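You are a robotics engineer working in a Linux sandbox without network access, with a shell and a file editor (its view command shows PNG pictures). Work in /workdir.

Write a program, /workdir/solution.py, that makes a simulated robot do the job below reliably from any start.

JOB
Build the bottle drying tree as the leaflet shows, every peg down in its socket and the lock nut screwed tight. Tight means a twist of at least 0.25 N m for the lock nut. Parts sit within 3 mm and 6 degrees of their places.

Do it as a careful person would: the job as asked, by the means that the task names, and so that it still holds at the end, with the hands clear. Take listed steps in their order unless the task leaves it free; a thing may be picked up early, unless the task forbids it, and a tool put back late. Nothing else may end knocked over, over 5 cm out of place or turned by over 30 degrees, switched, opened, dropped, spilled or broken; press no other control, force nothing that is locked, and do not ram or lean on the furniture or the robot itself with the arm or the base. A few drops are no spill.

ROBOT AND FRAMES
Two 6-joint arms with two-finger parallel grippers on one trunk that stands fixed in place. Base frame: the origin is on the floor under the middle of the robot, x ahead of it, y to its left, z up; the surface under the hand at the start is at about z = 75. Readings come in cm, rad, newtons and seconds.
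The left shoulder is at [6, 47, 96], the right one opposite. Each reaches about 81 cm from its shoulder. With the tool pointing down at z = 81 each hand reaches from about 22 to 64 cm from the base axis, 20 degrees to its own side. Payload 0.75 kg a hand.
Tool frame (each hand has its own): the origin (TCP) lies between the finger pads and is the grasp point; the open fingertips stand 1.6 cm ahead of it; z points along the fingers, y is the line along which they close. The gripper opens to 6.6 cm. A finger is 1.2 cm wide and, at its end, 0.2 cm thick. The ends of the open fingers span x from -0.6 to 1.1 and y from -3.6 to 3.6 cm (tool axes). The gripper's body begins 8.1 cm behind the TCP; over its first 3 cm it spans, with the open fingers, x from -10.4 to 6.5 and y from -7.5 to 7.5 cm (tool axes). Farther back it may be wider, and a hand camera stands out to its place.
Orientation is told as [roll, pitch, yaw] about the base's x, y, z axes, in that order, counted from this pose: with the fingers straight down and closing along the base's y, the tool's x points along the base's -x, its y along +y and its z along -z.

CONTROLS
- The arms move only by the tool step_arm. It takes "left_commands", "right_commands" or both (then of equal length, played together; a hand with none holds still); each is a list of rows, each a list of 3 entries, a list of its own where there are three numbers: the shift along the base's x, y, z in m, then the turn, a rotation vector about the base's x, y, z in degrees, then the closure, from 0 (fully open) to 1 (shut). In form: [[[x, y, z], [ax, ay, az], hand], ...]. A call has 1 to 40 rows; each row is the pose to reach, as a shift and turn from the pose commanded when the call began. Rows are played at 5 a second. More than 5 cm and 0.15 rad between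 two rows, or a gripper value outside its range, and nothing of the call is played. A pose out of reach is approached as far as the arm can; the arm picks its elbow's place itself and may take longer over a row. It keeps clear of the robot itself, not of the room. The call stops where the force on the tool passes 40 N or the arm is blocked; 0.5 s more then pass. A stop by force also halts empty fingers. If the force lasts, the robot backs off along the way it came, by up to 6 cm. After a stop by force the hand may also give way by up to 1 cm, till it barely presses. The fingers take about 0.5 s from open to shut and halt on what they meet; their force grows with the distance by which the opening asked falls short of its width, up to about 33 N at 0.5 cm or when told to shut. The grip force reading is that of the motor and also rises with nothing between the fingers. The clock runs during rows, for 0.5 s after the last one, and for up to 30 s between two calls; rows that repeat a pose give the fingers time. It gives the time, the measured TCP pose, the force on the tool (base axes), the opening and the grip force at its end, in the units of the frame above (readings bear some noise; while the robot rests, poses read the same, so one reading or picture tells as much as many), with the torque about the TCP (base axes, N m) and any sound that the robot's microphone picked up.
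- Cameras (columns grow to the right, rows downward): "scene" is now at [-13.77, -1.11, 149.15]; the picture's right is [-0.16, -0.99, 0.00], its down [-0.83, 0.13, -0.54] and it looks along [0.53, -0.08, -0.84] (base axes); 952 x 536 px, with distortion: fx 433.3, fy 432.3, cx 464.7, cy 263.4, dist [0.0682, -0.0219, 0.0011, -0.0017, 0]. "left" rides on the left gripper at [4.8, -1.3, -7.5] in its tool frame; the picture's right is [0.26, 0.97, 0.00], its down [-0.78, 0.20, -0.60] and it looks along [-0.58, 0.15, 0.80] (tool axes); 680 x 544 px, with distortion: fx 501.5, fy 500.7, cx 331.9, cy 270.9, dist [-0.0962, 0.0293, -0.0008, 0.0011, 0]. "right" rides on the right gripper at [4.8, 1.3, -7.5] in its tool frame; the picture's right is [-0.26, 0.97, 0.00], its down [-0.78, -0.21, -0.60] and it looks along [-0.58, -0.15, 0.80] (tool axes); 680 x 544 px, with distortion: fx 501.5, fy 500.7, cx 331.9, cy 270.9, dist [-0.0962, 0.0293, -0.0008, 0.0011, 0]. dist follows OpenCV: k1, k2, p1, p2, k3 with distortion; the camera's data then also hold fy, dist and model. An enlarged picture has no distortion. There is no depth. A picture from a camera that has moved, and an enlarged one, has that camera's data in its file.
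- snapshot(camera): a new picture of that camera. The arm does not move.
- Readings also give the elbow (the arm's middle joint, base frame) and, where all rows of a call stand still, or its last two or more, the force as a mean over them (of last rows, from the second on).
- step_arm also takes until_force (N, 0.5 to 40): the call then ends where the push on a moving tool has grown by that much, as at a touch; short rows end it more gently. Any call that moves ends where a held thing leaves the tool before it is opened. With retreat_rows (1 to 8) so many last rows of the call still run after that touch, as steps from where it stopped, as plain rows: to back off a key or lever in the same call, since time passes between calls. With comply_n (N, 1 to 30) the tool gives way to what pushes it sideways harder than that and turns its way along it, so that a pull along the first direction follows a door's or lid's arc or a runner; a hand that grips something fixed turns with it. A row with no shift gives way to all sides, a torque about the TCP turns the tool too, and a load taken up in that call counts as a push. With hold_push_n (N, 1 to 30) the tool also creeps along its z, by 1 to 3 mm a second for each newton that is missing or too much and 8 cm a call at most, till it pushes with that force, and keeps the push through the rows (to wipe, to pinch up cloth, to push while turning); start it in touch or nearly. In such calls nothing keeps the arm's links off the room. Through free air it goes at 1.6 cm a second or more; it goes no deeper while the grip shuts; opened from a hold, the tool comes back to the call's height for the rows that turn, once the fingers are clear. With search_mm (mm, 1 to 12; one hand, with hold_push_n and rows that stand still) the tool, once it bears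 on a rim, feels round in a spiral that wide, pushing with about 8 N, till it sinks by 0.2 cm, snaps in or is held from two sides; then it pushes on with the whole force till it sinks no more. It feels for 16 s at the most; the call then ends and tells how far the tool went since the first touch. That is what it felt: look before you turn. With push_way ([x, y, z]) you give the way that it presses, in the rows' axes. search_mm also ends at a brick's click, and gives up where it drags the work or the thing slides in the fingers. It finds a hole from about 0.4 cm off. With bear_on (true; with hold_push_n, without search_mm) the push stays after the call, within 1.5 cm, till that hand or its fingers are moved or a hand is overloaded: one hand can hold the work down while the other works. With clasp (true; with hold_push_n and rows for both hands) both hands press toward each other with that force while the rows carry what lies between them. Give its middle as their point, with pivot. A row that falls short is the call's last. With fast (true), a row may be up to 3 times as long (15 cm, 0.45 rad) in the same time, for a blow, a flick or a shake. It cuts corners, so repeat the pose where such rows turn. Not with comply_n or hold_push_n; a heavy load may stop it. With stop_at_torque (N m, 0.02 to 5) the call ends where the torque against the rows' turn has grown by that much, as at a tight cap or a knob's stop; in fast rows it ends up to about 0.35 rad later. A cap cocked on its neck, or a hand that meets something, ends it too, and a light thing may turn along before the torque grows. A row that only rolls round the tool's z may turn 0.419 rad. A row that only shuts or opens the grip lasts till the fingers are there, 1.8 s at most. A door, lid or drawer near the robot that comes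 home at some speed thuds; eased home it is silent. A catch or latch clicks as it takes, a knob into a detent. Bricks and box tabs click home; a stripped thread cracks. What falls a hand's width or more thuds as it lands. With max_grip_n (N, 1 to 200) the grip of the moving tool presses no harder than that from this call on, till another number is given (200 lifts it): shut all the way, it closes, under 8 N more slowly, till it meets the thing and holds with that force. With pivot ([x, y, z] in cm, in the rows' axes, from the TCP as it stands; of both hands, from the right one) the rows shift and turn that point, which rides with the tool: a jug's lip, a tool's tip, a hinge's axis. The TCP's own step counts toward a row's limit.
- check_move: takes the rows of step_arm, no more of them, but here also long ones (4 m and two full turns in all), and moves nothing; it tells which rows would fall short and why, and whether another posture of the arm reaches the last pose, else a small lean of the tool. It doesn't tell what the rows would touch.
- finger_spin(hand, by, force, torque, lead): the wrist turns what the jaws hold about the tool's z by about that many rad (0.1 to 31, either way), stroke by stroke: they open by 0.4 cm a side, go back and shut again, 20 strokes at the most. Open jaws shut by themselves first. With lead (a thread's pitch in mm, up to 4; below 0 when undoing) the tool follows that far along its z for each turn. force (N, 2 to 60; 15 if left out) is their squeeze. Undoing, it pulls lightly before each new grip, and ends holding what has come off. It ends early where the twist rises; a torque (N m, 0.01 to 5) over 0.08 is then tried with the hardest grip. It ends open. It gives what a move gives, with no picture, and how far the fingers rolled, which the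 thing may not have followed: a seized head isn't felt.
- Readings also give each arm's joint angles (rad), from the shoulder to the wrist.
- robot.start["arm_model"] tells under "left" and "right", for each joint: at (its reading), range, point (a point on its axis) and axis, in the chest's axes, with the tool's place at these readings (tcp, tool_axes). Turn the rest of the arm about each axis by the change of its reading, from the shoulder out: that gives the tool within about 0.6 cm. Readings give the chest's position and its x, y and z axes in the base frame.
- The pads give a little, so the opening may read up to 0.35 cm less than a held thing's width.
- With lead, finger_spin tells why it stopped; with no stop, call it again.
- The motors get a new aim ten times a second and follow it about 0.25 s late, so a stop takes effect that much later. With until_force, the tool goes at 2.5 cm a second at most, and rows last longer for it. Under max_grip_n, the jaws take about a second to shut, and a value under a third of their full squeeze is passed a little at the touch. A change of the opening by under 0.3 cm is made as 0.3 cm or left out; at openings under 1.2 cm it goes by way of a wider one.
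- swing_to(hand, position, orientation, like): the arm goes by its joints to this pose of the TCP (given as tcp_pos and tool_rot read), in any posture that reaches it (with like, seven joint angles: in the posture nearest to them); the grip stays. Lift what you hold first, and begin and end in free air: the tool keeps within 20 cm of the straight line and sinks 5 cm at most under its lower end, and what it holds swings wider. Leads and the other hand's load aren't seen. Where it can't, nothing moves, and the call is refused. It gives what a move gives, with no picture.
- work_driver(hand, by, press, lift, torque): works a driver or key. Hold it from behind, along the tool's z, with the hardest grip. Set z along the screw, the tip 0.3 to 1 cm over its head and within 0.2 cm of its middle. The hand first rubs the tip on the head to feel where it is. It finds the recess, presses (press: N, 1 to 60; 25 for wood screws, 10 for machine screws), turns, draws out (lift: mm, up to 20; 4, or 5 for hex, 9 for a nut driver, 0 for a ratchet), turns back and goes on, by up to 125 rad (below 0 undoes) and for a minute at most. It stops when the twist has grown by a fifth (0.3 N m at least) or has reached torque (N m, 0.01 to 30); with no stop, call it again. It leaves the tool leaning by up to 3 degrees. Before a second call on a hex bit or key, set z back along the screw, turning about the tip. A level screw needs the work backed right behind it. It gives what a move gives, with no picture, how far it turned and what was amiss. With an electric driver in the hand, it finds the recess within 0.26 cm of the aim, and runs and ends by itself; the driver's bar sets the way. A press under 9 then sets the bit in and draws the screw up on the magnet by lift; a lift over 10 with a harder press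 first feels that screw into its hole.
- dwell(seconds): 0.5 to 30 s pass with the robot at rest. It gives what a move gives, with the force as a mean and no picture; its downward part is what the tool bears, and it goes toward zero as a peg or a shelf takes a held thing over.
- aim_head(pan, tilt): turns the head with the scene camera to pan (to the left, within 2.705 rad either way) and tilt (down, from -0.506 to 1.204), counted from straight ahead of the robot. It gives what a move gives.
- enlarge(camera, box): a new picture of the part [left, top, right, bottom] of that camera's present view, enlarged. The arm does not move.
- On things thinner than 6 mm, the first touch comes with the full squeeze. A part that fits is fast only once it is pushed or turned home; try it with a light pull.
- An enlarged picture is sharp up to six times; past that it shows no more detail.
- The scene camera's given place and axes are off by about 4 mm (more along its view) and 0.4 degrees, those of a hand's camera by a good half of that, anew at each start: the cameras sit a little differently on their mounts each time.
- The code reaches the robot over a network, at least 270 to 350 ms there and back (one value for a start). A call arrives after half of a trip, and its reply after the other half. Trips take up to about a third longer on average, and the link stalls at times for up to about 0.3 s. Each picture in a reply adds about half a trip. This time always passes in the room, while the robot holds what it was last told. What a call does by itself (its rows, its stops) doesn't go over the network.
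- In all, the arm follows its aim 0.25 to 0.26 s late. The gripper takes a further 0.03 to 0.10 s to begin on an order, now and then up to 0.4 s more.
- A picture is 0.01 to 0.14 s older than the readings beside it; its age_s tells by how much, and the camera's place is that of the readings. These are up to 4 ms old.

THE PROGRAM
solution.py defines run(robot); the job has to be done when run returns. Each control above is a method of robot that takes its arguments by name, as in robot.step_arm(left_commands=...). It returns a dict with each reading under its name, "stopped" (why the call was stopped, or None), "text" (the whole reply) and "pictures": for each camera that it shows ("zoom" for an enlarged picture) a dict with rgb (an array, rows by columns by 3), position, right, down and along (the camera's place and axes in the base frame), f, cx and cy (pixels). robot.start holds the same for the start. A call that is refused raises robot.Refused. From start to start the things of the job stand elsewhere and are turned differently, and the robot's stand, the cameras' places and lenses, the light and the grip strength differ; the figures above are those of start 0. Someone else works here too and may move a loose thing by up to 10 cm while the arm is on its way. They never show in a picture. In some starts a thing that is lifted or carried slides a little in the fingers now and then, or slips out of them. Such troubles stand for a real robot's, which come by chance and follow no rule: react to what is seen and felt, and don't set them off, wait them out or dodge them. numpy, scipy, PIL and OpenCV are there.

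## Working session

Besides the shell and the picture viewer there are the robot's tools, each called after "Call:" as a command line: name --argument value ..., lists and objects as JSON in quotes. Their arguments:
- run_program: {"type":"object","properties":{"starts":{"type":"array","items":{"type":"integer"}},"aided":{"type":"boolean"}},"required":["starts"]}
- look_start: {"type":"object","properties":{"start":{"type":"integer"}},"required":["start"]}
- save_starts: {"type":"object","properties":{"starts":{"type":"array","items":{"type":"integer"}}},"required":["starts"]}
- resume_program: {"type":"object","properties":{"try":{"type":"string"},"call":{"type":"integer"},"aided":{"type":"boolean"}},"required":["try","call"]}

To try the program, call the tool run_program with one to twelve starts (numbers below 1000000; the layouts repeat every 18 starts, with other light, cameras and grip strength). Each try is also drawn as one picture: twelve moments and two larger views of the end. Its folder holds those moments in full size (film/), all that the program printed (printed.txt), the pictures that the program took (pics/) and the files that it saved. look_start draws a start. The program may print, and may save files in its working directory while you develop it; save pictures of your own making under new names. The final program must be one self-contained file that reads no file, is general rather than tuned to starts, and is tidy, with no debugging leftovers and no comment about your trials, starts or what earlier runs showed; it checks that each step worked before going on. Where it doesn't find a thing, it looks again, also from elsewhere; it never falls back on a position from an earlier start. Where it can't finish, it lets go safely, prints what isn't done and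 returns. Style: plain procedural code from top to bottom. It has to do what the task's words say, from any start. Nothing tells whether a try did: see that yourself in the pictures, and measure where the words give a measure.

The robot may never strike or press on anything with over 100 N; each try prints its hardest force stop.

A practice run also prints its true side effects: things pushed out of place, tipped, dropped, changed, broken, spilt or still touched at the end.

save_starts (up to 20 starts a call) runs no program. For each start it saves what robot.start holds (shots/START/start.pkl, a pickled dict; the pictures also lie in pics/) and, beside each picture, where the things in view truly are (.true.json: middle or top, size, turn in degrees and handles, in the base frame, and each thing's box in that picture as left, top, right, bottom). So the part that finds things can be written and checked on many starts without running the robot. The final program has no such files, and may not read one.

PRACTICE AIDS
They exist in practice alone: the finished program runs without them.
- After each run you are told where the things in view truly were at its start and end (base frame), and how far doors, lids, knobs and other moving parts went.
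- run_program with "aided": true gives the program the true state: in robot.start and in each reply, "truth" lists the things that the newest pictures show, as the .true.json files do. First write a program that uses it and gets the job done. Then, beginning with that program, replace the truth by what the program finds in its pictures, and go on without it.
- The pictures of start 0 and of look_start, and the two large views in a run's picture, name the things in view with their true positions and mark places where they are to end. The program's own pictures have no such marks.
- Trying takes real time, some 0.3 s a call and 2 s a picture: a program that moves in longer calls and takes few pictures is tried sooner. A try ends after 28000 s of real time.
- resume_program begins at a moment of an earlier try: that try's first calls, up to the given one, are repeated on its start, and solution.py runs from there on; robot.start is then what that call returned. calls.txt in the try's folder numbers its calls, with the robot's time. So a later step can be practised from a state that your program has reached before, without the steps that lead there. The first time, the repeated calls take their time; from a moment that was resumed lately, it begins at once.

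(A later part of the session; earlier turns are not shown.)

```bash
cd /workdir && for s in 0 4 3; do echo == $s; awk '/STEP 19/{f=1} f' runs/026_start$s/log.txt | grep -E "STEP|TROUBLE|STROKE|PLAN_|REPLY|LOOK_AT|PRESS|REJ" | cut -c1-165 | sed 's/ cpu.*//'; done
```

```text
== 0
[ 1974  5099] STEP 19 False
[ 1989  5118] PLAN_NUT right nut [29.94 -5.42 76.28] az -0 tilt 30
[ 2028  5198] LOOK_AT_HELD nut 0.71 pads [ 0.13 -0.    2.26 -0.13 30.25] rel [  0.16   0.29  23.93   0.22  -1.43 -37.11]
[ 2032  5212] LOOK_AT_HELD nut 0.71 pads [ 0.13 -0.    2.26 -0.26 30.23] rel [  0.01  -0.04  23.61   0.22   0.15 -37.44]
[ 2039  5227] PRESS [  0.    -0.02  22.88   0.02  -0.08 -37.39] F [-4.2, -1.8, 8.1]
[ 2045  5249] PRESS [ 0.04 -0.03 22.94 -0.39 -0.19 22.54] F [-11.1, -16.3, -2.8]
[ 2045  5260] LOOK_AT_HELD nut 0.61 pads [ 0.14  0.    2.26 -0.31 30.04] rel [ 0.05 -0.03 22.86 -0.33 -0.04 22.23]
[ 2049  5272] PRESS [ 0.05 -0.02 22.88 -0.11  0.04 22.4 ] F [14.9, 21.1, 4.4]
[ 2053  5279] STEP 20 False
[ 2067  5298] PLAN_STROKES right tilt 40
[ 2099  5361] STROKE False h 22.90 104..-16 ended -16 base [44.96 -9.53 76.35] 141.9
[ 2122  5417] STROKE False h 22.83 104..-16 ended -16 base [44.95 -9.5  76.35] 141.8
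[ 2141  5470] STROKE False h 22.76 104..-16 ended -16 base [44.95 -9.49 76.35] 141.7
[ 2164  5529] STROKE False h 22.69 104..-16 ended -16 base [44.98 -9.48 76.35] 141.7
[ 2183  5583] STROKE False h 22.63 104..-16 ended -15 base [44.97 -9.49 76.34] 141.7
[ 2204  5643] STROKE False h 22.56 104..-16 ended -15 base [44.94 -9.47 76.34] 141.8
[ 2226  5706] STROKE False h 22.49 104..-16 ended -15 base [44.95 -9.46 76.34] 141.9
[ 2244  5760] STROKE False h 22.43 104..-16 ended -15 base [44.95 -9.48 76.33] 141.8
[ 2265  5819] STROKE False h 22.37 104..-16 ended -16 base [44.94 -9.47 76.33] 141.8
[ 2284  5885] STROKE False h 22.30 104..-16 ended -16 base [44.94 -9.46 76.33] 141.8
[ 2306  5958] STROKE False h 22.23 104..-16 ended -15 base [44.95 -9.44 76.32] 141.8
[ 2325  6025] STROKE False h 22.16 104..-16 ended -15 base [44.95 -9.44 76.32] 141.8
[ 2344  6090] STROKE False h 22.09 104..-16 ended -16 base [44.97 -9.45 76.32] 141.8
[ 2364  6165] STROKE False h 22.03 104..-16 ended -16 base [44.97 -9.44 76.31] 141.9
[ 2383  6236] STROKE False h 21.96 104..-16 ended -16 base [44.97 -9.43 76.31] 141.9
[ 2417  6385] STROKE False h 21.90 104..-16 ended -15 base [44.98 -9.42 76.31] 141.9
[ 2453  6518] STROKE False h 21.82 104..-16 ended -15 base [44.99 -9.41 76.31] 141.8
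[ 2464  6562]   REPLY stopped in row 11 (right hand): the torque grew by the amount asked; the commanded pose is now the measured one ["right joints allow a turn abo
[ 2471  6566] STROKE True h 21.78 104..-16 ended 90 base [44.99 -9.39 76.3 ] 140.7
[ 2481  6598]   REPLY stopped in row 6 (right hand): the torque grew by the amount asked; the commanded pose is now the measured one ["right joints allow a turn abou
[ 2486  6603] STROKE True h 21.78 104..-16 ended 98 base [45.01 -9.4  76.3 ] 140.8
== 4
[ 2372  6214] STEP 19 False
[ 2393  6246] PLAN_NUT right nut [29.91 -9.83 76.13] az 119 tilt 50
[ 2429  6332] LOOK_AT_HELD nut 0.78 pads [ -0.01  -0.05   2.3  120.25  49.94] rel [ 0.01  0.11 24.03 -0.01 -1.03 21.49]
[ 2436  6363] LOOK_AT_HELD nut 0.80 pads [ -0.01  -0.06   2.36 120.17  48.91] rel [ 0.17 -0.07 23.46 -0.15  0.78 20.44]
[ 2447  6393] PRESS [ 0.1  -0.14 23.05 -0.69  0.21 21.07] F [-2.8, 0.5, 6.4]
[ 2454  6420] PRESS [-0.18 -0.03 22.95 -0.07 -0.03 -8.37] F [-8.1, -22.8, -2.4]
[ 2454  6428] LOOK_AT_HELD nut 0.69 pads [ -0.01  -0.04   2.38 120.09  48.87] rel [ 0.   -0.05 22.85 -0.08 -0.15 -6.72]
[ 2458  6443] PRESS [ 0.01 -0.04 22.85 -0.18 -0.21 -8.03] F [-6.1, -19.5, -4.1]
[ 2463  6453] STEP 20 False
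[ 2477  6473] PLAN_STROKES left tilt 40
[ 2511  6553] STROKE False h 22.83 10..-110 ended -110 base [44.3   1.53 76.17] 149.0
[ 2534  6619] STROKE False h 22.77 10..-110 ended -110 base [44.34  1.57 76.18] 148.8
[ 2555  6682] STROKE False h 22.71 10..-110 ended -109 base [44.34  1.56 76.18] 148.9
[ 2578  6749] STROKE False h 22.64 10..-110 ended -109 base [44.36  1.58 76.18] 149.0
[ 2598  6806] STROKE False h 22.57 10..-110 ended -109 base [44.37  1.55 76.18] 149.1
[ 2618  6864] STROKE False h 22.51 10..-110 ended -110 base [44.38  1.59 76.18] 149.2
[ 2639  6917] STROKE False h 22.45 10..-110 ended -109 base [44.38  1.61 76.19] 149.3
[ 2660  6976] STROKE False h 22.37 10..-110 ended -109 base [44.37  1.6  76.19] 149.4
[ 2681  7031] STROKE False h 22.30 10..-110 ended -109 base [44.36  1.58 76.19] 149.4
[ 2701  7081] STROKE False h 22.24 10..-110 ended -109 base [44.36  1.58 76.19] 149.4
[ 2722  7145] STROKE False h 22.17 10..-110 ended -109 base [44.37  1.59 76.19] 149.5
[ 2742  7205] STROKE False h 22.11 10..-110 ended -110 base [44.38  1.59 76.19] 149.5
[ 2763  7261] STROKE False h 22.05 10..-110 ended -109 base [44.37  1.59 76.2 ] 149.5
[ 2785  7308] STROKE False h 21.98 10..-110 ended -109 base [44.37  1.57 76.2 ] 149.5
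[ 2817  7389] STROKE False h 21.92 10..-110 ended -109 base [44.37  1.58 76.2 ] 149.6
[ 2849  7487] STROKE False h 21.86 10..-110 ended -110 base [44.36  1.57 76.2 ] 149.6
[ 2884  7619] STROKE False h 21.79 10..-110 ended -109 base [44.36  1.58 76.2 ] 149.6
[ 2924  7760] STROKE False h 21.75 10..-110 ended -110 base [44.34  1.58 76.19] 148.6
[ 2963  7918] STROKE False h 21.74 10..-110 ended -111 base [44.19  1.69 76.18] 145.8
[ 2998  8068] STROKE False h 21.74 10..-110 ended -111 base [44.08  2.27 76.19] 138.3
[ 3035  8227] STROKE False h 21.74 10..-110 ended -110 base [43.72  2.75 76.19] 132.7
[ 3077  8411] STROKE True h 21.73 10..-110 ended -109 base [43.52  2.81 76.18] 130.8
[ 3115  8572] STROKE True h 21.74 10..-110 ended -111 base [43.17  2.79 76.18] 128.0
== 3
[ 2204  5942] STEP 19 False
[ 2220  5969] PLAN_NUT right nut [28.59  9.21 76.15] az 105 tilt 40
[ 2259  6068] LOOK_AT_HELD nut 0.78 pads [  0.01   0.09   2.23 104.95  40.19] rel [ 0.13  0.25 24.33  0.11 -0.62 34.49]
[ 2266  6098] LOOK_AT_HELD nut 0.79 pads [  0.01   0.09   2.23 104.97  40.21] rel [ 0.03  0.09 23.67  0.03 -0.18 34.82]
[ 2273  6119] PRESS [ 0.06 -0.03 22.97 -0.18  0.01 34.76] F [1.1, -1.6, 10.7]
[ 2280  6153] PRESS [ 0.01 -0.08 22.95  0.1   0.03  4.75] F [-7.8, -13.6, 1.8]
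[ 2280  6162] LOOK_AT_HELD nut 0.66 pads [  0.02   0.1    2.24 104.86  40.23] rel [ 0.08 -0.01 22.9  -0.08  0.03  4.68]
[ 2284  6177] PRESS [ 0.09 -0.03 22.9  -0.27 -0.11  4.31] F [-11.9, -15.0, 0.4]
[ 2288  6186] STEP 20 False
[ 2302  6213] PLAN_STROKES right tilt 40
[ 2332  6291] STROKE False h 22.85 104..-16 ended -16 base [ 43.55 -11.    76.14] 144.4
[ 2355  6375] STROKE False h 22.78 104..-16 ended -16 base [ 43.54 -11.03  76.14] 144.3
[ 2376  6441] STROKE False h 22.71 104..-16 ended -16 base [ 43.5  -11.03  76.14] 144.2
[ 2398  6515] STROKE False h 22.64 104..-16 ended -16 base [ 43.5  -11.01  76.14] 144.3
[ 2417  6577] STROKE False h 22.57 104..-16 ended -16 base [ 43.51 -11.02  76.14] 144.3
[ 2440  6643] STROKE False h 22.51 104..-16 ended -16 base [ 43.51 -10.99  76.14] 144.2
[ 2461  6705] STROKE False h 22.44 104..-16 ended -16 base [ 43.51 -10.98  76.13] 144.2
[ 2482  6774] STROKE False h 22.37 104..-16 ended -16 base [ 43.53 -10.97  76.13] 144.2
[ 2501  6833] STROKE False h 22.31 104..-16 ended -16 base [ 43.52 -10.98  76.14] 144.2
[ 2522  6896] STROKE False h 22.24 104..-16 ended -17 base [ 43.52 -10.96  76.14] 144.1
[ 2544  6959] STROKE False h 22.24 104..-16 ended -16 base [ 43.53 -10.97  76.13] 144.3
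[ 2564  7017] STROKE False h 22.18 104..-16 ended -17 base [ 43.54 -10.99  76.12] 144.2
[ 2584  7083] STROKE False h 22.11 104..-16 ended -16 base [ 43.55 -10.99  76.11] 144.2
[ 2606  7150] STROKE False h 22.04 104..-16 ended -16 base [ 43.56 -10.99  76.1 ] 144.2
[ 2627  7231] STROKE False h 21.99 104..-16 ended -16 base [ 43.56 -10.97  76.09] 144.1
[ 2664  7346] STROKE False h 21.92 104..-16 ended -16 base [ 43.59 -10.95  76.08] 144.1
[ 2698  7441] STROKE False h 21.85 104..-16 ended -16 base [ 43.59 -10.9   76.07] 143.9
[ 2738  7571] STROKE False h 21.80 104..-16 ended -16 base [ 43.6  -10.87  76.07] 142.5
[ 2777  7715] STROKE False h 21.80 104..-16 ended -17 base [ 43.59 -10.84  76.06] 141.1
[ 2812  7843] STROKE False h 21.80 104..-16 ended -16 base [ 43.59 -10.95  76.05] 139.9
[ 2851  8020] STROKE False h 21.81 104..-16 ended -16 base [ 43.4  -11.32  76.05] 136.4
[ 2887  8178] STROKE False h 21.80 104..-16 ended -17 base [ 43.24 -11.56  76.04] 133.6
[ 2924  8330] STROKE False h 21.81 104..-16 ended -17 base [ 43.13 -11.87  76.04] 131.4
[ 2960  8504] STROKE False h 21.80 103..-17 ended -17 base [ 43.03 -12.15  76.03] 129.0
[ 2996  8698] STROKE False h 21.79 103..-17 ended -17 base [ 42.2  -12.52  76.03] 121.4
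[ 3034  8905] STROKE True h 21.79 104..-16 ended -17 base [ 41.79 -12.64  76.03] 116.7
[ 3071  9099] STROKE False h 21.79 104..-16 ended -17 base [ 41.45 -12.78  76.02] 112.4
[ 3109  9312] STROKE True h 21.79 104..-16 ended -16 base [ 40.46 -12.87  76.02] 103.1
[ 3145  9523] STROKE False h 21.79 105..-15 ended -15 base [ 40.13 -12.69  76.02] 95.7
[ 3184  9697] STROKE False h 21.79 105..-15 ended -15 base [ 39.69 -13.06  76.02] 90.7
[ 3223  9895] STROKE False h 21.79 105..-15 ended -15 base [ 39.01 -13.38  76.02] 83.0
[ 3236  9930]   REPLY stopped in row 4 (right hand): the torque grew by the amount asked; the commanded pose is now the measured one ["right joints allow a turn abou
[ 3239  9938] STROKE True h 21.80 106..-14 ended 104 base [ 38.71 -13.62  76.01] 78.3
[ 3273 10102] STROKE False h 21.81 106..-14 ended -16 base [ 38.62 -13.61  76.01] 79.3
[ 3280 10139]   REJECTED
[ 3280 10139] TROUBLE Trouble('the lock nut is not seen on the stud')
[ 3280 10139] STEP 20 True
[ 3299 10233] PLAN_STROKES right tilt 40
[ 3359 10407] STROKE False h 21.78 107..-13 ended -14 base [ 35.81 -14.84  76.1 ] 158.1
[ 3366 10444]   REJECTED
[ 3366 10444] TROUBLE Trouble('the lock nut is not seen on the stud')
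[ 3366 10444] STEP 20 True
[ 3385 10528] PLAN_STROKES right tilt 40
[ 3446 10707] STROKE False h 21.76 108..-12 ended -12 base [ 32.93 -16.96  76.09] -111.0
[ 3454 10742]   REJECTED
[ 3454 10742] TROUBLE Trouble('the lock nut is not seen on the stud')
[ 3454 10742] STEP 20 True
[ 3493 10849] PLAN_STROKES right tilt 40
[ 3542 10996] STROKE False h 21.76 108..-12 ended -13 base [ 31.08 -19.15  76.08] -109.9
[ 3577 11159] STROKE False h 21.77 108..-12 ended -13 base [ 30.5  -19.22  76.08] -113.7
[ 3584 11203]   REJECTED
[ 3584 11203] TROUBLE Trouble('the lock nut is not seen on the stud')
[ 3584 11203] STEP 20 True
[ 3720 11908] TROUBLE Trouble('the base is not found')
```

```bash
cd /workdir && for s in 0 4 3 8 9 10 12; do echo == $s; awk '/STEP 20/{f=1} f' runs/026_start$s/log.txt | grep -E "BEAR|STROKE|TROUBLE" | sed -E 's/ cpu.*//; s/^\[[ 0-9]+\] //; s/miss \[[^]]*\] //' | awk '/BEAR/{b=$0; next} /STROKE /{print $2,$4,$5,$7,$9,$10,$11,$12,$13,"|",b; b=""; next} {print substr($0,1,120)}' | tail -n +14 | head -22 | sed 's/BEAR //'; done
```

```text
== 0
False 22.09 104..-16 -16 [44.97 -9.45 76.32] 141.8  | M [0.15, 0.03, 0.31] w 4.44
False 22.03 104..-16 -16 [44.97 -9.44 76.31] 141.9  | M [0.4, -0.05, 0.27] w 4.42
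False 21.96 104..-16 -16 [44.97 -9.43 76.31] 141.9  | M [0.2, -0.14, 0.24] w 4.4
False 21.90 104..-16 -15 [44.98 -9.42 76.31] 141.9  | M [0.09, 0.12, 0.26] w 4.44
False 21.82 104..-16 -15 [44.99 -9.41 76.31] 141.8  | M [0.23, 0.02, 0.35] w 4.44
True 21.78 104..-16 90 [44.99 -9.39 76.3 ] 140.7 | 
True 21.78 104..-16 98 [45.01 -9.4 76.3 ] 140.8 | 
== 4
False 22.05 10..-110 -109 [44.37 1.59 76.2 ] 149.5 | M [0.08, -0.11, 0.25] w 4.41
False 21.98 10..-110 -109 [44.37 1.57 76.2 ] 149.5 | M [0.01, -0.09, 0.29] w 4.44
False 21.92 10..-110 -109 [44.37 1.58 76.2 ] 149.6 | M [-0.01, -0.15, 0.31] w 4.46
False 21.86 10..-110 -110 [44.36 1.57 76.2 ] 149.6 | M [0.11, -0.31, 0.22] w 4.41
False 21.79 10..-110 -109 [44.36 1.58 76.2 ] 149.6 | M [-0.03, -0.24, 0.38] w 4.44
False 21.75 10..-110 -110 [44.34 1.58 76.19] 148.6  | M [-0.01, -0.14, 0.74] w 4.46
False 21.74 10..-110 -111 [44.19 1.69 76.18] 145.8  | M [-0.12, -0.18, 0.72] w 4.42
False 21.74 10..-110 -111 [44.08 2.27 76.19] 138.3  | M [-0.12, -0.19, 0.73] w 4.37
False 21.74 10..-110 -110 [43.72 2.75 76.19] 132.7  | M [-0.04, -0.18, 0.77] w 4.46
True 21.73 10..-110 -109 [43.52 2.81 76.18] 130.8  | M [-0.02, -0.1, 0.84] w 4.46
True 21.74 10..-110 -111 [43.17 2.79 76.18] 128.0  | M [0.02, -0.14, 0.98] w 4.42
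== 3
False 22.11 104..-16 -16 [ 43.55 -10.99 76.11] 144.2 | M [0.24, -0.22, 0.31] w 4.42
False 22.04 104..-16 -16 [ 43.56 -10.99 76.1 ] | M [0.3, -0.09, 0.26] w 4.44
False 21.99 104..-16 -16 [ 43.56 -10.97 76.09] 144.1 | M [0.29, -0.08, 0.27] w 4.46
False 21.92 104..-16 -16 [ 43.59 -10.95 76.08] 144.1 | M [0.25, 0.05, 0.28] w 4.43
False 21.85 104..-16 -16 [ 43.59 -10.9 76.07] 143.9 | M [0.42, -0.17, 0.44] w 4.44
False 21.80 104..-16 -16 [ 43.6 -10.87 76.07] 142.5 | M [0.14, -0.11, 0.63] w 4.46
False 21.80 104..-16 -17 [ 43.59 -10.84 76.06] 141.1 | M [0.11, 0.05, 0.67] w 4.45
False 21.80 104..-16 -16 [ 43.59 -10.95 76.05] 139.9 | M [0.15, -0.11, 0.64] w 4.4
False 21.81 104..-16 -16 [ 43.4 -11.32 76.05] 136.4 | M [0.15, -0.15, 0.56] w 4.45
False 21.80 104..-16 -17 [ 43.24 -11.56 76.04] 133.6 | M [0.22, -0.11, 0.72] w 4.46
False 21.81 104..-16 -17 [ 43.13 -11.87 76.04] 131.4 | M [0.12, -0.03, 0.71] w 4.45
False 21.80 103..-17 -17 [ 43.03 -12.15 76.03] 129.0 | M [0.06, -0.08, 0.5] w 4.26
False 21.79 103..-17 -17 [ 42.2 -12.52 76.03] 121.4 | M [0.12, -0.12, 0.62] w 4.42
True 21.79 104..-16 -17 [ 41.79 -12.64 76.03] 116.7 | M [0.22, -0.09, 0.85] w 4.46
False 21.79 104..-16 -17 [ 41.45 -12.78 76.02] 112.4 | M [0.1, -0.11, 0.65] w 4.36
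True 21.79 104..-16 -16 [ 40.46 -12.87 76.02] 103.1 | M [0.27, -0.17, 0.83] w 4.46
False 21.79 105..-15 -15 [ 40.13 -12.69 76.02] 95.7 | M [0.05, -0.04, 0.69] w 4.42
False 21.79 105..-15 -15 [ 39.69 -13.06 76.02] 90.7 | M [-0.06, -0.04, 0.58] w 4.32
False 21.79 105..-15 -15 [ 39.01 -13.38 76.02] 83.0 | M [0.13, -0.07, 0.76] w 4.45
True 21.80 106..-14 104 [ 38.71 -13.62 76.01] 78.3 | 
False 21.81 106..-14 -16 [ 38.62 -13.61 76.01] 79.3 | M [0.09, 0.08, 0.35] w 3.98
TROUBLE Trouble('the lock nut is not seen on the stud')
== 8
False 22.17 9..-101 -101 [49.95 1.79 76.35] 134.9  | M [-0.08, -0.29, 0.35] w 4.43
False 22.12 9..-101 -101 [49.98 1.79 76.35] 135.2  | M [-0.02, -0.25, 0.38] w 4.45
False 22.06 9..-101 -100 [49.99 1.79 76.35] 135.0  | M [0.04, -0.19, 0.37] w 4.43
False 22.00 9..-101 -101 [50.4 1.95 76.35] 132.5  | M [-0.11, -0.17, 0.39] w 4.45
False 21.94 10..-100 -101 [50.42 1.96 76.34] 132.6  | M [0.0, -0.43, 0.37] w 4.43
False 21.88 10..-100 -100 [50.46 1.95 76.33] 132.2  | M [-0.08, -0.47, 0.33] w 4.43
True 21.83 10..-100 -81 [50.4 1.85 76.34] 128.8  | 
TROUBLE Trouble('the fingers have missed the lock nut')
PLAN_STROKES left tilt 45
False 21.78 4..-96 -94 [50.08 1.72 76.35] 125.7  | M [0.07, -0.31, 0.62] w 4.41
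TROUBLE Trouble('the lock nut is not seen on the stud')
PLAN_STROKES left tilt 45
False 21.77 5..-95 -92 [50.58 2.69 76.32] 76.1  | M [0.05, 0.01, 0.51] w 4.22
TROUBLE Trouble('the lock nut is not seen on the stud')
PLAN_STROKES left tilt 50
TROUBLE Trouble('the left arm was stopped: stopped in row 37 (left hand): the held thing left the tool; the commanded po
PLAN_STROKES left tilt 50
TROUBLE Trouble('the left arm was stopped: stopped in row 23 (left hand): the held thing left the tool; the commanded po
== 9
False 22.06 10..-110 -110 [41.48 4.18 76.3 ] 150.9 | M [0.09, -0.2, 0.2] w 4.43
False 21.99 10..-110 -110 [41.5 4.23 76.29] 151.1  | M [0.05, -0.25, 0.24] w 4.45
False 21.93 10..-110 -110 [41.5 4.25 76.29] 151.3  | M [-0.23, -0.54, 0.22] w 4.43
False 21.87 10..-110 -110 [41.53 4.22 76.28] 151.2  | M [-0.03, -0.34, 0.2] w 4.41
False 21.81 10..-110 -110 [41.57 4.19 76.28] 151.1  | M [-0.06, -0.33, 0.29] w 4.45
True 21.77 10..-110 -109 [41.57 4.18 76.27] 150.0  | M [-0.07, -0.17, 0.92] w 4.41
TROUBLE Trouble('the lock nut is not seen on the stud')
PLAN_STROKES left tilt 40
False 21.77 11..-109 -110 [42.05 4.87 76.21] 79.4  | M [-0.01, -0.09, 0.67] w 3.95
TROUBLE Trouble('the lock nut is not seen on the stud')
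PLAN_STROKES left tilt 40
False 21.77 12..-108 -108 [41.87 6.6 76.22] -36.2  | M [-0.21, -0.01, 0.78] w 3.76
TROUBLE Trouble('the lock nut is not seen on the stud')
PLAN_STROKES left tilt 40
True 21.77 12..-108 -108 [41.22 8.23 76.22] 24.1  | M [-0.06, -0.35, 0.83] w 3.65
TROUBLE Trouble('the lock nut is not seen on the stud')
PLAN_STROKES left tilt 40
TROUBLE Trouble('the left arm was stopped: stopped in row 18 (left hand): the held thing left the tool; the commanded po
== 10
False 22.09 126..6 5 [29.18 4.16 76.08] 129.0  | M [0.62, 0.15, 0.24] w 4.44
False 22.02 126..6 5 [29.21 4.15 76.08] 129.1  | M [0.65, 0.29, 0.26] w 4.39
False 21.95 126..6 5 [29.21 4.15 76.08] 129.1  | M [0.59, 0.17, 0.29] w 4.44
False 21.89 126..6 5 [29.05 4.13 76.08] 129.8  | M [0.42, 0.0, 0.26] w 4.42
False 21.82 126..6 5 [29.05 4.12 76.08] 129.8  | M [0.05, 0.08, 0.7] w 4.4
True 21.78 126..6 5 [28.74 4.2 76.07] 127.0  | M [0.22, 0.04, 0.84] w 4.28
TROUBLE Trouble('the lock nut is not seen on the stud')
PLAN_STROKES right tilt 40
TROUBLE Trouble('the lock nut is not seen on the stud')
PLAN_STROKES right tilt 40
TROUBLE Trouble('the lock nut is not seen on the stud')
PLAN_STROKES right tilt 40
TROUBLE Trouble('the lock nut is not seen on the stud')
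PLAN_STROKES right tilt 40
TROUBLE Trouble('the lock nut is not seen on the stud')
== 12
False 22.15 15..-105 -105 [46.36 6.18 76.27] 132.6  | M [0.01, -0.25, 0.23] w 4.42
False 22.09 15..-105 -105 [46.36 6.16 76.27] 132.7  | M [-0.19, -0.43, 0.22] w 4.43
False 22.04 15..-105 -105 [46.42 6.19 76.26] 132.4  | M [-0.01, -0.07, 0.17] w 4.42
False 21.97 15..-105 -105 [46.45 6.19 76.25] 132.3  | M [-0.08, -0.13, 0.23] w 4.45
False 21.90 15..-105 -105 [46.49 6.18 76.25] 132.2  | M [-0.31, -0.32, 0.36] w 4.42
True 21.84 15..-105 -105 [46.5 6.16 76.24] 131.4  | M [-0.02, -0.41, 0.83] w 4.06
TROUBLE Trouble('the lock nut is not seen on the stud')
PLAN_STROKES left tilt 40
TROUBLE Trouble('the left arm was stopped: stopped in row 25 (left hand): the held thing left the tool; the commanded po
PLAN_STROKES left tilt 40
TROUBLE Trouble('the left arm was stopped: stopped in row 19 (left hand): the held thing left the tool; the commanded po
PLAN_STROKES left tilt 40
TROUBLE Trouble('the left arm was stopped: stopped in row 27 (left hand): the held thing left the tool; the commanded po
PLAN_STROKES left tilt 40
True 21.81 13..-107 1 [42.01 7.84 76.25] 66.7  | 
False 21.80 13..-107 -108 [41.6 8.06 76.25] 62.8  | M [0.06, -0.3, 0.63] w 4.45
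True 21.81 12..-108 -110 [41.82 8.16 76.25] 53.6  | M [-0.09, -0.29, 1.03] w 3.97
TROUBLE Trouble('the lock nut is not seen on the stud')
```

```bash
cd /workdir && ls runs/026_start0 | grep -v pkl; sed -n '200,230p' runs/026_start0/calls.txt | cut -c1-200; sed -n '/STEP 5 /,/STEP 6 /p' runs/026_start0/log.txt | cut -c1-170
```

```text
calls.txt
film
film.png
log.txt
motion.txt
pics
printed.txt
solution.py
200 455.4 s step_arm
201 459.5 s step_arm
202 459.8 s snapshot
203 460.2 s snapshot
204 463.2 s step_arm
205 465.2 s step_arm
206 466.5 s step_arm
207 467.7 s step_arm
208 469.1 s step_arm
209 477.2 s step_arm
210 485.2 s step_arm
211 493.2 s step_arm
212 501.1 s step_arm
213 502.5 s step_arm
214 505.5 s step_arm
215 505.8 s snapshot
216 508.2 s snapshot
217 508.7 s enlarge
218 511.1 s step_arm
219 514.8 s step_arm
220 515.2 s snapshot
221 517.6 s step_arm
222 519.6 s step_arm
223 520.8 s step_arm
224 522.0 s step_arm
225 523.5 s step_arm
226 525.8 s step_arm
227 531.5 s step_arm
228 537.0 s step_arm
229 542.6 s step_arm
230 544.9 s step_arm
[  448  1141] STEP 5 False
[  448  1141] PLAN_TURN -111 -110 tilt 35 cpu 0.1
[  453  1145] travel left tcp [32.08  6.79 96.48] miss [ 0.07  0.03 -0.15] [0.03 0.38 0.04] F [6.1, -13.1, -0.1] M [0.11, 0.0, 0.04] w 2.98 lead [  1 -41   5  -7  -6   7]
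[  454  1148] set_grip left tcp [32.06  6.85 96.43]  F [6.3, -13.0, -0.6] M [0.3, 0.13, 0.03] w 6.56 lead [  1 -39  -1  -6   0   6] --++--
[  455  1150] set_grip right tcp [ 31.59 -17.39  98.39]  F [-1.6, -0.6, -0.6] M [-0.06, -0.04, -0.01] w 2.58 lead [ 3 -2  4 -4 -4  2] -+++--
[  460  1153] travel right tcp [ 47.84 -14.18 104.33] miss [-0.11  0.   -0.06] [-0.23 -0.11 -0.08] F [-16.8, -7.4, -6.0] M [-0.02, -0.2, -0.09] w 2.58 lead [ -1  -3 -16  
[  460  1159] fit 31 surprise 2.5 cam 0.05,0.08 0.07,0.11 | base 0.84/3293 red 0.77/779 red 0.86/596 green 0.83/274 long 0.74/294 long 0.79/315 long 0.84/503 long 0.85/50
[  463  1162] go right tcp [ 47.78 -12.56 101.84] miss [ 0.01 -0.06 -0.1 ] [-0.31  0.11 -0.17] F [-1.0, -1.0, 3.9] M [-0.25, 0.21, 0.16] w 2.58 lead [ 1 -6  4 10 -8 -3] +
[  463  1162] settle 0.12 right tcp [ 47.78 -12.56 101.84] miss [ 0.01 -0.06 -0.1 ] [-0.31  0.11 -0.17] F [-1.0, -1.0, 3.9] M [-0.25, 0.21, 0.16] w 2.58 lead [ 1 -6  4 10
[  465  1165] go right tcp [ 47.64 -11.17  99.95] miss [ 0.04 -0.1   0.06] [-0.31  0.03 -0.26] F [2.2, 0.9, 5.3] M [-0.21, 0.2, 0.17] w 2.58 lead [ 2 -5  6 14 -9 -9] ++++
[  468  1168] settle 0.09 right tcp [ 47.59 -11.    99.85] miss [-0.02  0.07 -0.04] [ 0.21  0.16 -0.02] F [-15.4, -8.9, -3.9] M [-0.02, 0.15, 0.14] w 2.58 lead [  2  -8 -
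[  469  1171] set_grip right tcp [ 47.6  -11.    99.86]  F [-17.2, -11.8, 1.9] M [0.35, -0.19, -0.08] w 0.88 lead [  0  -7 -13   4  -6  -1] ++---+
[  501  1283] BEAR miss [-0.26  0.55  0.27  0.7   0.13  1.18] M [-0.01, 0.08, 0.09] w 0.88 cpu 0.2
[  502  1286] set_grip right tcp [ 47.1  -10.52 100.  ]  F [-6.4, -8.8, -1.3] M [-0.14, 0.16, -0.1] w 2.58 lead [ 0 -6 -9 -7 -2  3] ++--++
[  506  1291] go right tcp [ 44.06  -9.68 104.52] miss [0.03 0.1  0.02] [0.39 0.21 0.28] F [1.4, 0.4, -8.0] M [0.2, -0.23, 0.12] w 2.58 lead [  4 -48 -12  -5   6   1] +--
[  506  1303] fit 32 surprise 3.7 cam 0.12,0.23 0.01,0.01 | base 0.89/3827 ring 0.98/379 red 0.82/1109 red 0.85/1993 long 0.80/324 long 0.87/534
[  506  1303] TURNED (1.4, 7, 6, 4) level 9 tilt 35 asked -110 got -93 eff 0.84 moved [-0.3   0.79] base [47.26 -9.86 76.28] 134.0
[  506  1303] PLAN_PEG long [49.14 19.41 76.21] az -33 tilt 0 cpu 0.2
[  511  1306] set_grip left tcp [32.11  7.   97.02]  F [1.0, 0.6, -2.6] M [-0.2, -0.04, 0.01] w 2.98 lead [  2 -23  -5  -1  -2   4] --++--
[  515  1311] travel left tcp [49.19 19.46 92.84] miss [0.06 0.06 0.14] [ 0.05 -0.31  0.34] F [-16.5, 11.3, -3.3] M [-0.11, -0.32, -0.01] w 2.98 lead [  0  -2 -15   2   3
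[  515  1313] fit 33 surprise 2.5 cam 0.11,0.16 | long 0.90/261 long 0.88/354 long 1.00/299 long 0.80/176
[  518  1316] go left tcp [49.13 19.56 89.64] miss [ 0.01  0.17 -0.08] [0.35 0.28 0.32] F [2.6, -2.4, 4.3] M [0.13, 0.27, 0.06] w 2.98 lead [ 1 -7  7  1 -9 -5] -+++--
[  518  1316] settle 0.19 left tcp [49.13 19.56 89.64] miss [ 0.01  0.17 -0.08] [0.35 0.28 0.32] F [2.6, -2.4, 4.3] M [0.13, 0.27, 0.06] w 2.98 lead [ 1 -7  7  1 -9 -5] -
[  520  1318] go left tcp [49.1  19.44 87.03] miss [-0.03  0.05 -0.2 ] [ 0.1  -0.07 -0.03] F [3.7, -1.2, 4.7] M [0.26, 0.21, 0.04] w 2.98 lead [ 3 -5  1  3  0 -4] ++++--
[  522  1321] settle 0.11 left tcp [49.06 19.38 87.32] miss [-0.07 -0.02  0.09] [ 0.1  -0.05  0.16] F [17.3, -10.3, -3.2] M [-0.13, -0.03, -0.03] w 2.98 lead [  2 -48   1
[  524  1323] set_grip left tcp [49.01 19.37 87.33]  F [16.2, -10.4, 0.3] M [-0.05, 0.02, -0.01] w 1.05 lead [  0 -47  -1   2   2  -3] +-+-++
[  526  1328] go left tcp [48.94 19.38 90.91] miss [-0.07  0.01  0.08] [-0.1  -0.06 -0.09] F [-0.7, 1.0, -7.6] M [-0.27, -0.24, -0.01] w 1.05 lead [ -1 -44 -16   1   5   
[  537  1345] travel left tcp [39.15 -1.64 93.62] miss [-0.02 -0.08 -0.14] [ 0.28  0.16 -0.35] F [-10.4, 15.6, -2.1] M [-0.52, -0.3, -0.13] w 1.05 lead [  0 -10  -5  -7  
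[  543  1353] travel right tcp [ 31.38 -16.67  98.32] miss [-0.16  0.06 -0.15] [0.15 0.35 0.36] F [1.2, 0.4, 6.3] M [-0.27, 0.24, -0.05] w 2.58 lead [ 0  0  1 -5 -5  5] -
[  545  1356] set_grip right tcp [ 31.33 -16.65  98.29]  F [0.3, 1.7, 1.3] M [-0.09, 0.03, 0.0] w 6.58 lead [ 0  0  1 -9 -7  5] -+++--
[  545  1364] fit 34 surprise 2.9 cam 0.03,0.05 0.03,0.16 | base 0.84/4897 nut 0.90/212 ring 0.95/283 red 0.79/2212 red 0.83/300 long 0.63/401 long 0.94/195 long 0.89/877
[  545  1364] LOOK_AT_HELD long 0.89 pads [  0.04  -0.02  10.27 147.75   0.5 ] rel [ 5.07  0.14  8.46 32.99 -0.04 34.96] cpu 0.9
[  548  1367] go left tcp [39.4  -2.04 92.77] miss [-0.24  0.02 -0.09] [ 0.28 -0.02 -0.34] F [-9.1, 14.0, 0.0] M [0.17, 0.11, 0.08] w 1.05 lead [ -4  -6 -13  -3  -5   2] 
[  551  1370] settle 0.08 left tcp [39.66 -2.11 92.81] miss [ 0.02 -0.05 -0.05] [-0.17  0.11  0.1 ] F [-4.5, 5.2, 1.1] M [0.35, 0.08, 0.08] w 1.05 lead [ -2  -9 -12   0  
[  551  1376] fit 35 surprise 0.8 cam 0.01,0.03 0.00,0.02 | base 0.81/4966 nut 0.96/212 ring 0.95/294 red 0.81/2223 red 0.85/294 long 0.59/365 long 0.93/200 long 0.88/860
[  551  1376] LOOK_AT_HELD long 0.88 pads [  0.04  -0.02  10.25 147.81   0.51] rel [ 4.53  0.08  7.59 32.86 -0.13 35.47] cpu 0.9
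[  554  1380] go left tcp [39.93 -2.29 92.44] miss [0.05 0.04 0.08] [-0.15 -0.03 -0.03] F [-8.0, 13.1, 0.6] M [0.17, 0.17, 0.06] w 1.05 lead [  0  -5 -14  -6  -3   4] -+-
[  558  1384] settle 0.15 left tcp [39.83 -2.28 92.25] miss [-0.06  0.04 -0.11] [0.1  0.05 0.03] F [1.4, -2.6, 3.8] M [-0.01, -0.14, -0.08] w 1.05 lead [-4 -6 -3  3 -3 -1
[  560  1390] go left tcp [40.52 -2.94 91.06] miss [-0.01  0.04  0.01] [0.11 0.28 0.09] F [-8.5, 13.3, 0.1] M [0.07, -0.04, 0.02] w 1.05 lead [ -3  -6 -10  -3 -10   5] -+
[  562  1399] go left tcp [41.03 -3.43 90.11] miss [0.   0.07 0.08] [0.12 0.16 0.08] F [-9.3, 13.5, 2.6] M [0.21, 0.18, 0.11] w 1.05 lead [ -3  -5 -11  -7  -9   6] -+----
[  563  1402] set_grip left tcp [41.09 -3.46 90.13]  F [-5.2, 9.5, 2.7] M [0.28, 0.22, 0.09] w 2.96 lead [ -2  -5 -10  -6  -8   8] -+----
[  566  1406] go left tcp [39.56 -1.91 93.76] miss [ 0.04 -0.08  0.33] [-0.48 -0.41 -0.06] F [10.3, -15.1, -3.2] M [-0.26, -0.16, -0.14] w 2.96 lead [  2 -43  -3  -3   5 
[  566  1411] fit 36 surprise 4.2 cam 0.03,0.02 0.01,0.01 | base 0.83/5371 nut 0.89/212 ring 0.95/276 red 0.81/2205 red 0.59/180 long 0.60/373 long 0.92/211 long 0.90/633
[  566  1411] SEAT_PEG 0.90 [-0.01  0.01 -2.35  2.6   0.08 30.02] base [47.28 -9.88 76.29] 133.7 cpu 0.9
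[  566  1411] STEP 6 False
```

```bash
cd /workdir && grep -E "STEP|TROUBLE|PLAN_|REPLY|TURNED|REJ|HUNT|LOWER|SEAT" runs/026_start2/log.txt | sed 's/ cpu.*//' | cut -c1-200; echo; sed -n '/STEP 4 False/,/TROUBLE/p' runs/026_start2/log.txt | tail -8 | cut -c1-230
```

```text
[    0     0] STEP 1 False
[    5    47] HUNT missing [] | base 0.91 [57.2 -5.5] leaflet 0.83 [72.5 -5. ] nut 0.83 [39.1  0.8] ring 0.98 [ 60.3 -33.3] ring 0.98 [ 59.2 -22. ] ring 0.97 [ 51.9 -29.9] red 0.92 [ 70.8 -41.4] red 0
[   72   159] PLAN_SLEEVE ring [ 52.06 -29.8   76.11] az 77 tilt 55 down [-1.41  0.    5.56]
[  139   330] LOWER_SLEEVE ring 0.88 low 5.6 [-0.02  0.01  1.89  0.03  0.03  0.27] base [57.46 -5.26 76.37] -0.4
[  139   330] STEP 2 False
[  139   330] PLAN_SLEEVE red [ 43.49 -42.12  76.32] az 93 tilt 40 down [-1.67  0.    8.8 ]
[  191   471] LOWER_SLEEVE red 0.78 low 8.8 [-0.02 -0.03  3.88 -0.04 -0.18  0.37] base [57.47 -5.29 76.38] -0.4
[  191   471] STEP 3 False
[  191   471] PLAN_TURN -50 -50 tilt 45
[  230   592] TURNED (1.4, 7, 6, 4) level 9 tilt 45 asked -50 got -41 eff 0.81 moved [-0.53  0.87] base [56.94 -4.42 76.38] -40.9
[  230   592] PLAN_PEG long [59.   29.2  76.25] az -19 tilt 0
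[  329   836] SEAT_PEG 0.70 [-0.   -0.01 -2.09  2.3   0.22 15.01] base [57.02 -4.44 76.32] -41.6
[  329   836] STEP 4 False
[  329   836] PLAN_TURN -103 -93 tilt 50
[  348   877]   REPLY stopped in row 9 (right hand): the force on the tool passed its limit at 40 N (the readings are from after the stop); the commanded pose is now the measured one ["right joints al
[  356   886] TROUBLE Trouble('the right arm was stopped: stopped in row 9 (right hand): the force on the tool passed its limit at 40 N (the readings are from after the stop); the commanded pose is no
[  356   886] STEP 4 True
[  369   922] HUNT missing [] | base 0.91 [58.  -4.6] leaflet 0.83 [72.8 -4.8] nut 0.83 [39.5  1.1] ring 0.98 [ 60.6 -33. ] ring 0.98 [ 59.5 -21.7] red 0.92 [ 71.1 -41.1] green 0.89 [ 58.  -46.7] long
[  369   922] PLAN_TURN -102 -92 tilt 55
[  403   989]   REPLY stopped in row 9 (right hand): the force on the tool passed its limit at 40 N (the readings are from after the stop); the commanded pose is now the measured one ["right joints al
[  411  1000] TROUBLE Trouble('the right arm was stopped: stopped in row 9 (right hand): the force on the tool passed its limit at 40 N (the readings are from after the stop); the commanded pose is no
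[  411  1000] STEP 4 True
[  424  1025] HUNT missing [] | base 0.92 [57.9 -4.6] leaflet 0.83 [72.8 -4.8] nut 0.83 [39.5  1.1] ring 0.98 [ 60.6 -33. ] ring 0.98 [ 59.5 -21.7] red 0.91 [ 71.  -41.1] green 0.90 [ 58.  -46.7] long
[  424  1026] PLAN_TURN -102 -92 tilt 50
[  455  1080]   REPLY stopped in row 7 (right hand): the force on the tool passed its limit at 40 N (the readings are from after the stop); the commanded pose is now the measured one ["right joints al
[  462  1089] TROUBLE Trouble('the right arm was stopped: stopped in row 7 (right hand): the force on the tool passed its limit at 40 N (the readings are from after the stop); the commanded pose is no
[  462  1089] STEP 4 True
[  475  1117] HUNT missing [] | base 0.92 [58.  -4.5] leaflet 0.83 [72.8 -4.8] nut 0.83 [39.5  1.1] ring 0.98 [ 60.6 -33. ] ring 0.98 [ 59.5 -21.7] red 0.92 [ 71.  -41.1] green 0.90 [ 58.  -46.7] long
[  475  1117] PLAN_TURN -101 -91 tilt 50
[  541  1285]   REJECTED
[  541  1285] TROUBLE Trouble('the base is not seen after its turn')
[  541  1285] STEP 4 True
[  553  1346] TROUBLE Refused('row 7 steps farther than a row can; nothing moved')

[  345   861] settle 0.16 right tcp [ 56.77  -6.94 101.35] miss [-0.13 -0.07 -0.01] [-0.24  0.44  0.15] F [-23.6, -12.6, -5.1] M [-0.01, 0.23, 0.23] w 2.58 lead [  3 -12  -3   4 -12  -3] ++---+
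[  347   863] go right tcp [57.02 -4.92 99.7 ] miss [ 0.01  0.03 -0.05] [-0.17  0.3   0.17] F [-16.7, -9.8, -1.1] M [-0.07, 0.28, 0.24] w 2.58 lead [  3 -23  18   8 -22 -11] ++---+
[  347   863] settle 0.06 right tcp [57.02 -4.92 99.7 ] miss [ 0.01  0.03 -0.05] [-0.17  0.3   0.17] F [-16.7, -9.8, -1.1] M [-0.07, 0.28, 0.24] w 2.58 lead [  3 -23  18   8 -22 -11] ++---+
[  348   867] set_grip right tcp [57.09 -4.83 99.83]  F [16.0, 5.6, 11.2] M [-0.2, 0.12, 0.24] w 0.88 lead [  2 -20  13   3 -12 -10] ++---+
[  348   877]   REPLY stopped in row 9 (right hand): the force on the tool passed its limit at 40 N (the readings are from after the stop); the commanded pose is now the measured one ["right joints allow a turn about the tool's z 
[  353   881] set_grip right tcp [ 57.85  -5.24 100.04]  F [-12.1, -5.6, -3.3] M [0.01, -0.24, -0.23] w 2.58 lead [ 1  2 -4 -6  2  0] ++-+++
[  356   886] go right tcp [ 57.51  -9.44 105.55] miss [0.28 0.03 2.04] [ 1.47 -1.93 -0.07] F [22.2, 11.8, 3.2] M [-0.03, -0.22, -0.25] w 2.58 lead [  1 -43  30  -2  -5  -6] --+++-
[  356   886] TROUBLE Trouble('the right arm was stopped: stopped in row 9 (right hand): the force on the tool passed its limit at 40 N (the readings are from after the stop); the commanded pose is now the measured one')
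```

```bash
cd /workdir && grep -E "TROUBLE|PLAN_SL|REPLY|TURNED|REJ|LOWER" runs/026_start6/log.txt | sed 's/ cpu.*//' | cut -c1-170
```

```text
[   74   163] PLAN_SLEEVE ring [ 40.53 -32.49  75.93] az -61 tilt 60 down [-0.85  1.57  2.15]
[  156   380] LOWER_SLEEVE ring 0.94 low 5.6 [-0.   -0.01  1.92  0.06 -0.05 -0.11] base [57.8  -5.59 76.08] -0.2
[  156   380] PLAN_SLEEVE red [ 49.32 -36.07  76.01] az -45 tilt 40 down [-1.67  1.57  8.8 ]
[  166   397]   REJECTED
[  172   408] TROUBLE Trouble('the red hub is not where it was')
[  196   453] PLAN_SLEEVE red [ 53.92 -33.99  76.01] az -44 tilt 40 down [-1.65  3.14  8.8 ]
[  253   618] LOWER_SLEEVE red 0.81 low 8.8 [0.01 0.02 3.93 0.04 0.06 0.5 ] base [57.78 -5.63 76.09] -0.3
[  296   756] TURNED (1.4, 7, 6, 4) level 9 tilt 45 asked -50 got -39 eff 0.78 moved [-0.48  1.11] base [57.3  -4.52 76.14] -39.6
[  430  1118] TURNED (1.2, 5, 6, 4) level 9 tilt 50 asked -95 got -90 eff 0.94 moved [0.22 0.42] base [57.59 -4.19 76.12] -129.5
[  491  1247]   REJECTED
[  588  1488] TURNED (1.0, 8, 6, 4) level 9 tilt 55 asked -94 got -66 eff 0.70 moved [-0.44  0.63] base [57.18 -3.55 76.09] 164.1
[  626  1570] TURNED (0.8, 8, 7.5, 3) level 9 tilt 45 asked -32 got -34 eff 1.08 moved [0.14 0.1 ] base [57.32 -3.45 76.09] 129.9
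[  710  1740]   REPLY stopped in row 7 (right hand): the force on the tool passed its limit at 40 N (the readings are from after the stop); the commanded pose is now the 
[  716  1749] TROUBLE Trouble('the right arm was stopped: stopped in row 7 (right hand): the force on the tool passed its limit at 40 N (the readings are from after the s
[  764  1840]   REPLY stopped in row 5 (right hand): the force on the tool passed its limit at 40 N (the readings are from after the stop); the commanded pose is now the 
[  771  1847] TROUBLE Trouble('the right arm was stopped: stopped in row 5 (right hand): the force on the tool passed its limit at 40 N (the readings are from after the s
[  849  2073] TURNED (1.0, 8, 6, 4) level 9 tilt 55 asked -92 got -49 eff 0.53 moved [ 0.46 -0.7 ] base [57.86 -4.28 76.11] 80.2
[  898  2206] TURNED (0.8, 8, 7.5, 3) level 9 tilt 45 asked -38 got -11 eff 0.29 moved [ 0.71 -1.15] base [58.58 -5.44 76.11] 69.2
[  971  2378] PLAN_SLEEVE ring [ 51.55 -45.34  75.39] az -83 tilt 45 down [-1.03  1.57  9.95]
[  980  2392]   REJECTED
[  987  2402] TROUBLE Trouble('the spacer ring is not where it was')
[ 1011  2442] PLAN_SLEEVE ring [ 45.33 -24.    76.02] az -30 tilt 40 down [-0.5   0.    9.95]
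[ 1084  2636] LOWER_SLEEVE ring 0.72 low 9.9 [-0.    0.    8.55  0.   -0.07  0.05] base [58.67 -5.42 76.08] 69.2
[ 1084  2636] PLAN_SLEEVE green [ 65.2  -39.35  76.03] az -36 tilt 50 down [-0.97  1.57 11.79]
[ 1146  2806] LOWER_SLEEVE green 0.87 low 10.8 [-0.   -0.01 10.51 -0.    0.1   2.5 ] base [58.67 -5.43 76.08] 69.4
[ 1254  3112] TURNED (1.4, 7, 6, 4) level 15 tilt 50 asked -78 got -19 eff 0.25 moved [-0.33 -1.96] base [58.35 -7.38 76.08] 49.7
[ 1287  3165] TROUBLE Trouble('the fingers have missed the stud')
[ 1357  3363] TURNED (1.0, 8, 6, 4) level 15 tilt 45 asked -59 got -7 eff 0.12 moved [ 0.72 -1.75] base [59.08 -9.11 76.1 ] 42.7
[ 1407  3527] TURNED (0.8, 8, 7.5, 3) level 15 tilt 40 asked -51 got -17 eff 0.34 moved [-0.5  -0.99] base [ 58.59 -10.1   76.09] 25.3
[ 1446  3653] TURNED (1.4, 7, 6, 4) level 15 tilt 40 asked -33 got -9 eff 0.28 moved [-1.38 -1.16] base [ 57.21 -11.26  76.1 ] 16.2
[ 1577  3945] TROUBLE Trouble('the fingers have missed the stud')
[ 1662  4214]   REJECTED
[ 1662  4214] TROUBLE Trouble('the base is not seen after its turn')
[ 1725  4325] TROUBLE Trouble('the fingers have missed the stud')
[ 1790  4487] TURNED (1.4, 7, 6, 4) level 15 tilt 35 asked -53 got -39 eff 0.75 moved [-2.01  0.46] base [50.7  -9.31 76.07] -89.2
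[ 1935  4855] TURNED (1.2, 5, 6, 4) level 15 tilt 40 asked -110 got -63 eff 0.57 moved [-3.75  0.96] base [46.95 -8.36 76.07] -151.5
[ 1984  4999] TURNED (1.0, 8, 6, 4) level 15 tilt 35 asked -43 got -10 eff 0.22 moved [ 1.05 -1.56] base [48.01 -9.92 76.07] -161.0
[ 2026  5124] TURNED (0.8, 8, 7.5, 3) level 15 tilt 35 asked -33 got -6 eff 0.18 moved [ 0.31 -1.42] base [ 48.32 -11.33  76.07] -166.7
[ 2099  5269] PLAN_SLEEVE ring [ 51.21 -45.65  74.99] az -84 tilt 25 down [-0.11  0.   15.35]
[ 2171  5443] LOWER_SLEEVE ring 0.82 low 15.3 [ 0.   -0.02 15.03  0.04 -0.04 -0.01] base [ 48.31 -11.36  76.09] -166.0
[ 2171  5443] PLAN_SLEEVE red [ 65.83 -26.69  76.02] az 31 tilt 30 down [-0.37  4.71 17.35]
[ 2195  5485] TROUBLE Trouble('the fingers have missed the red hub')
[ 2321  5722] TROUBLE Trouble('no red hub is found within reach')
[ 2435  5925] TROUBLE Trouble('no red hub is found within reach')
[ 2550  6162] TROUBLE Trouble('no red hub is found within reach')
[ 2665  6387] TROUBLE Trouble('no red hub is found within reach')
```

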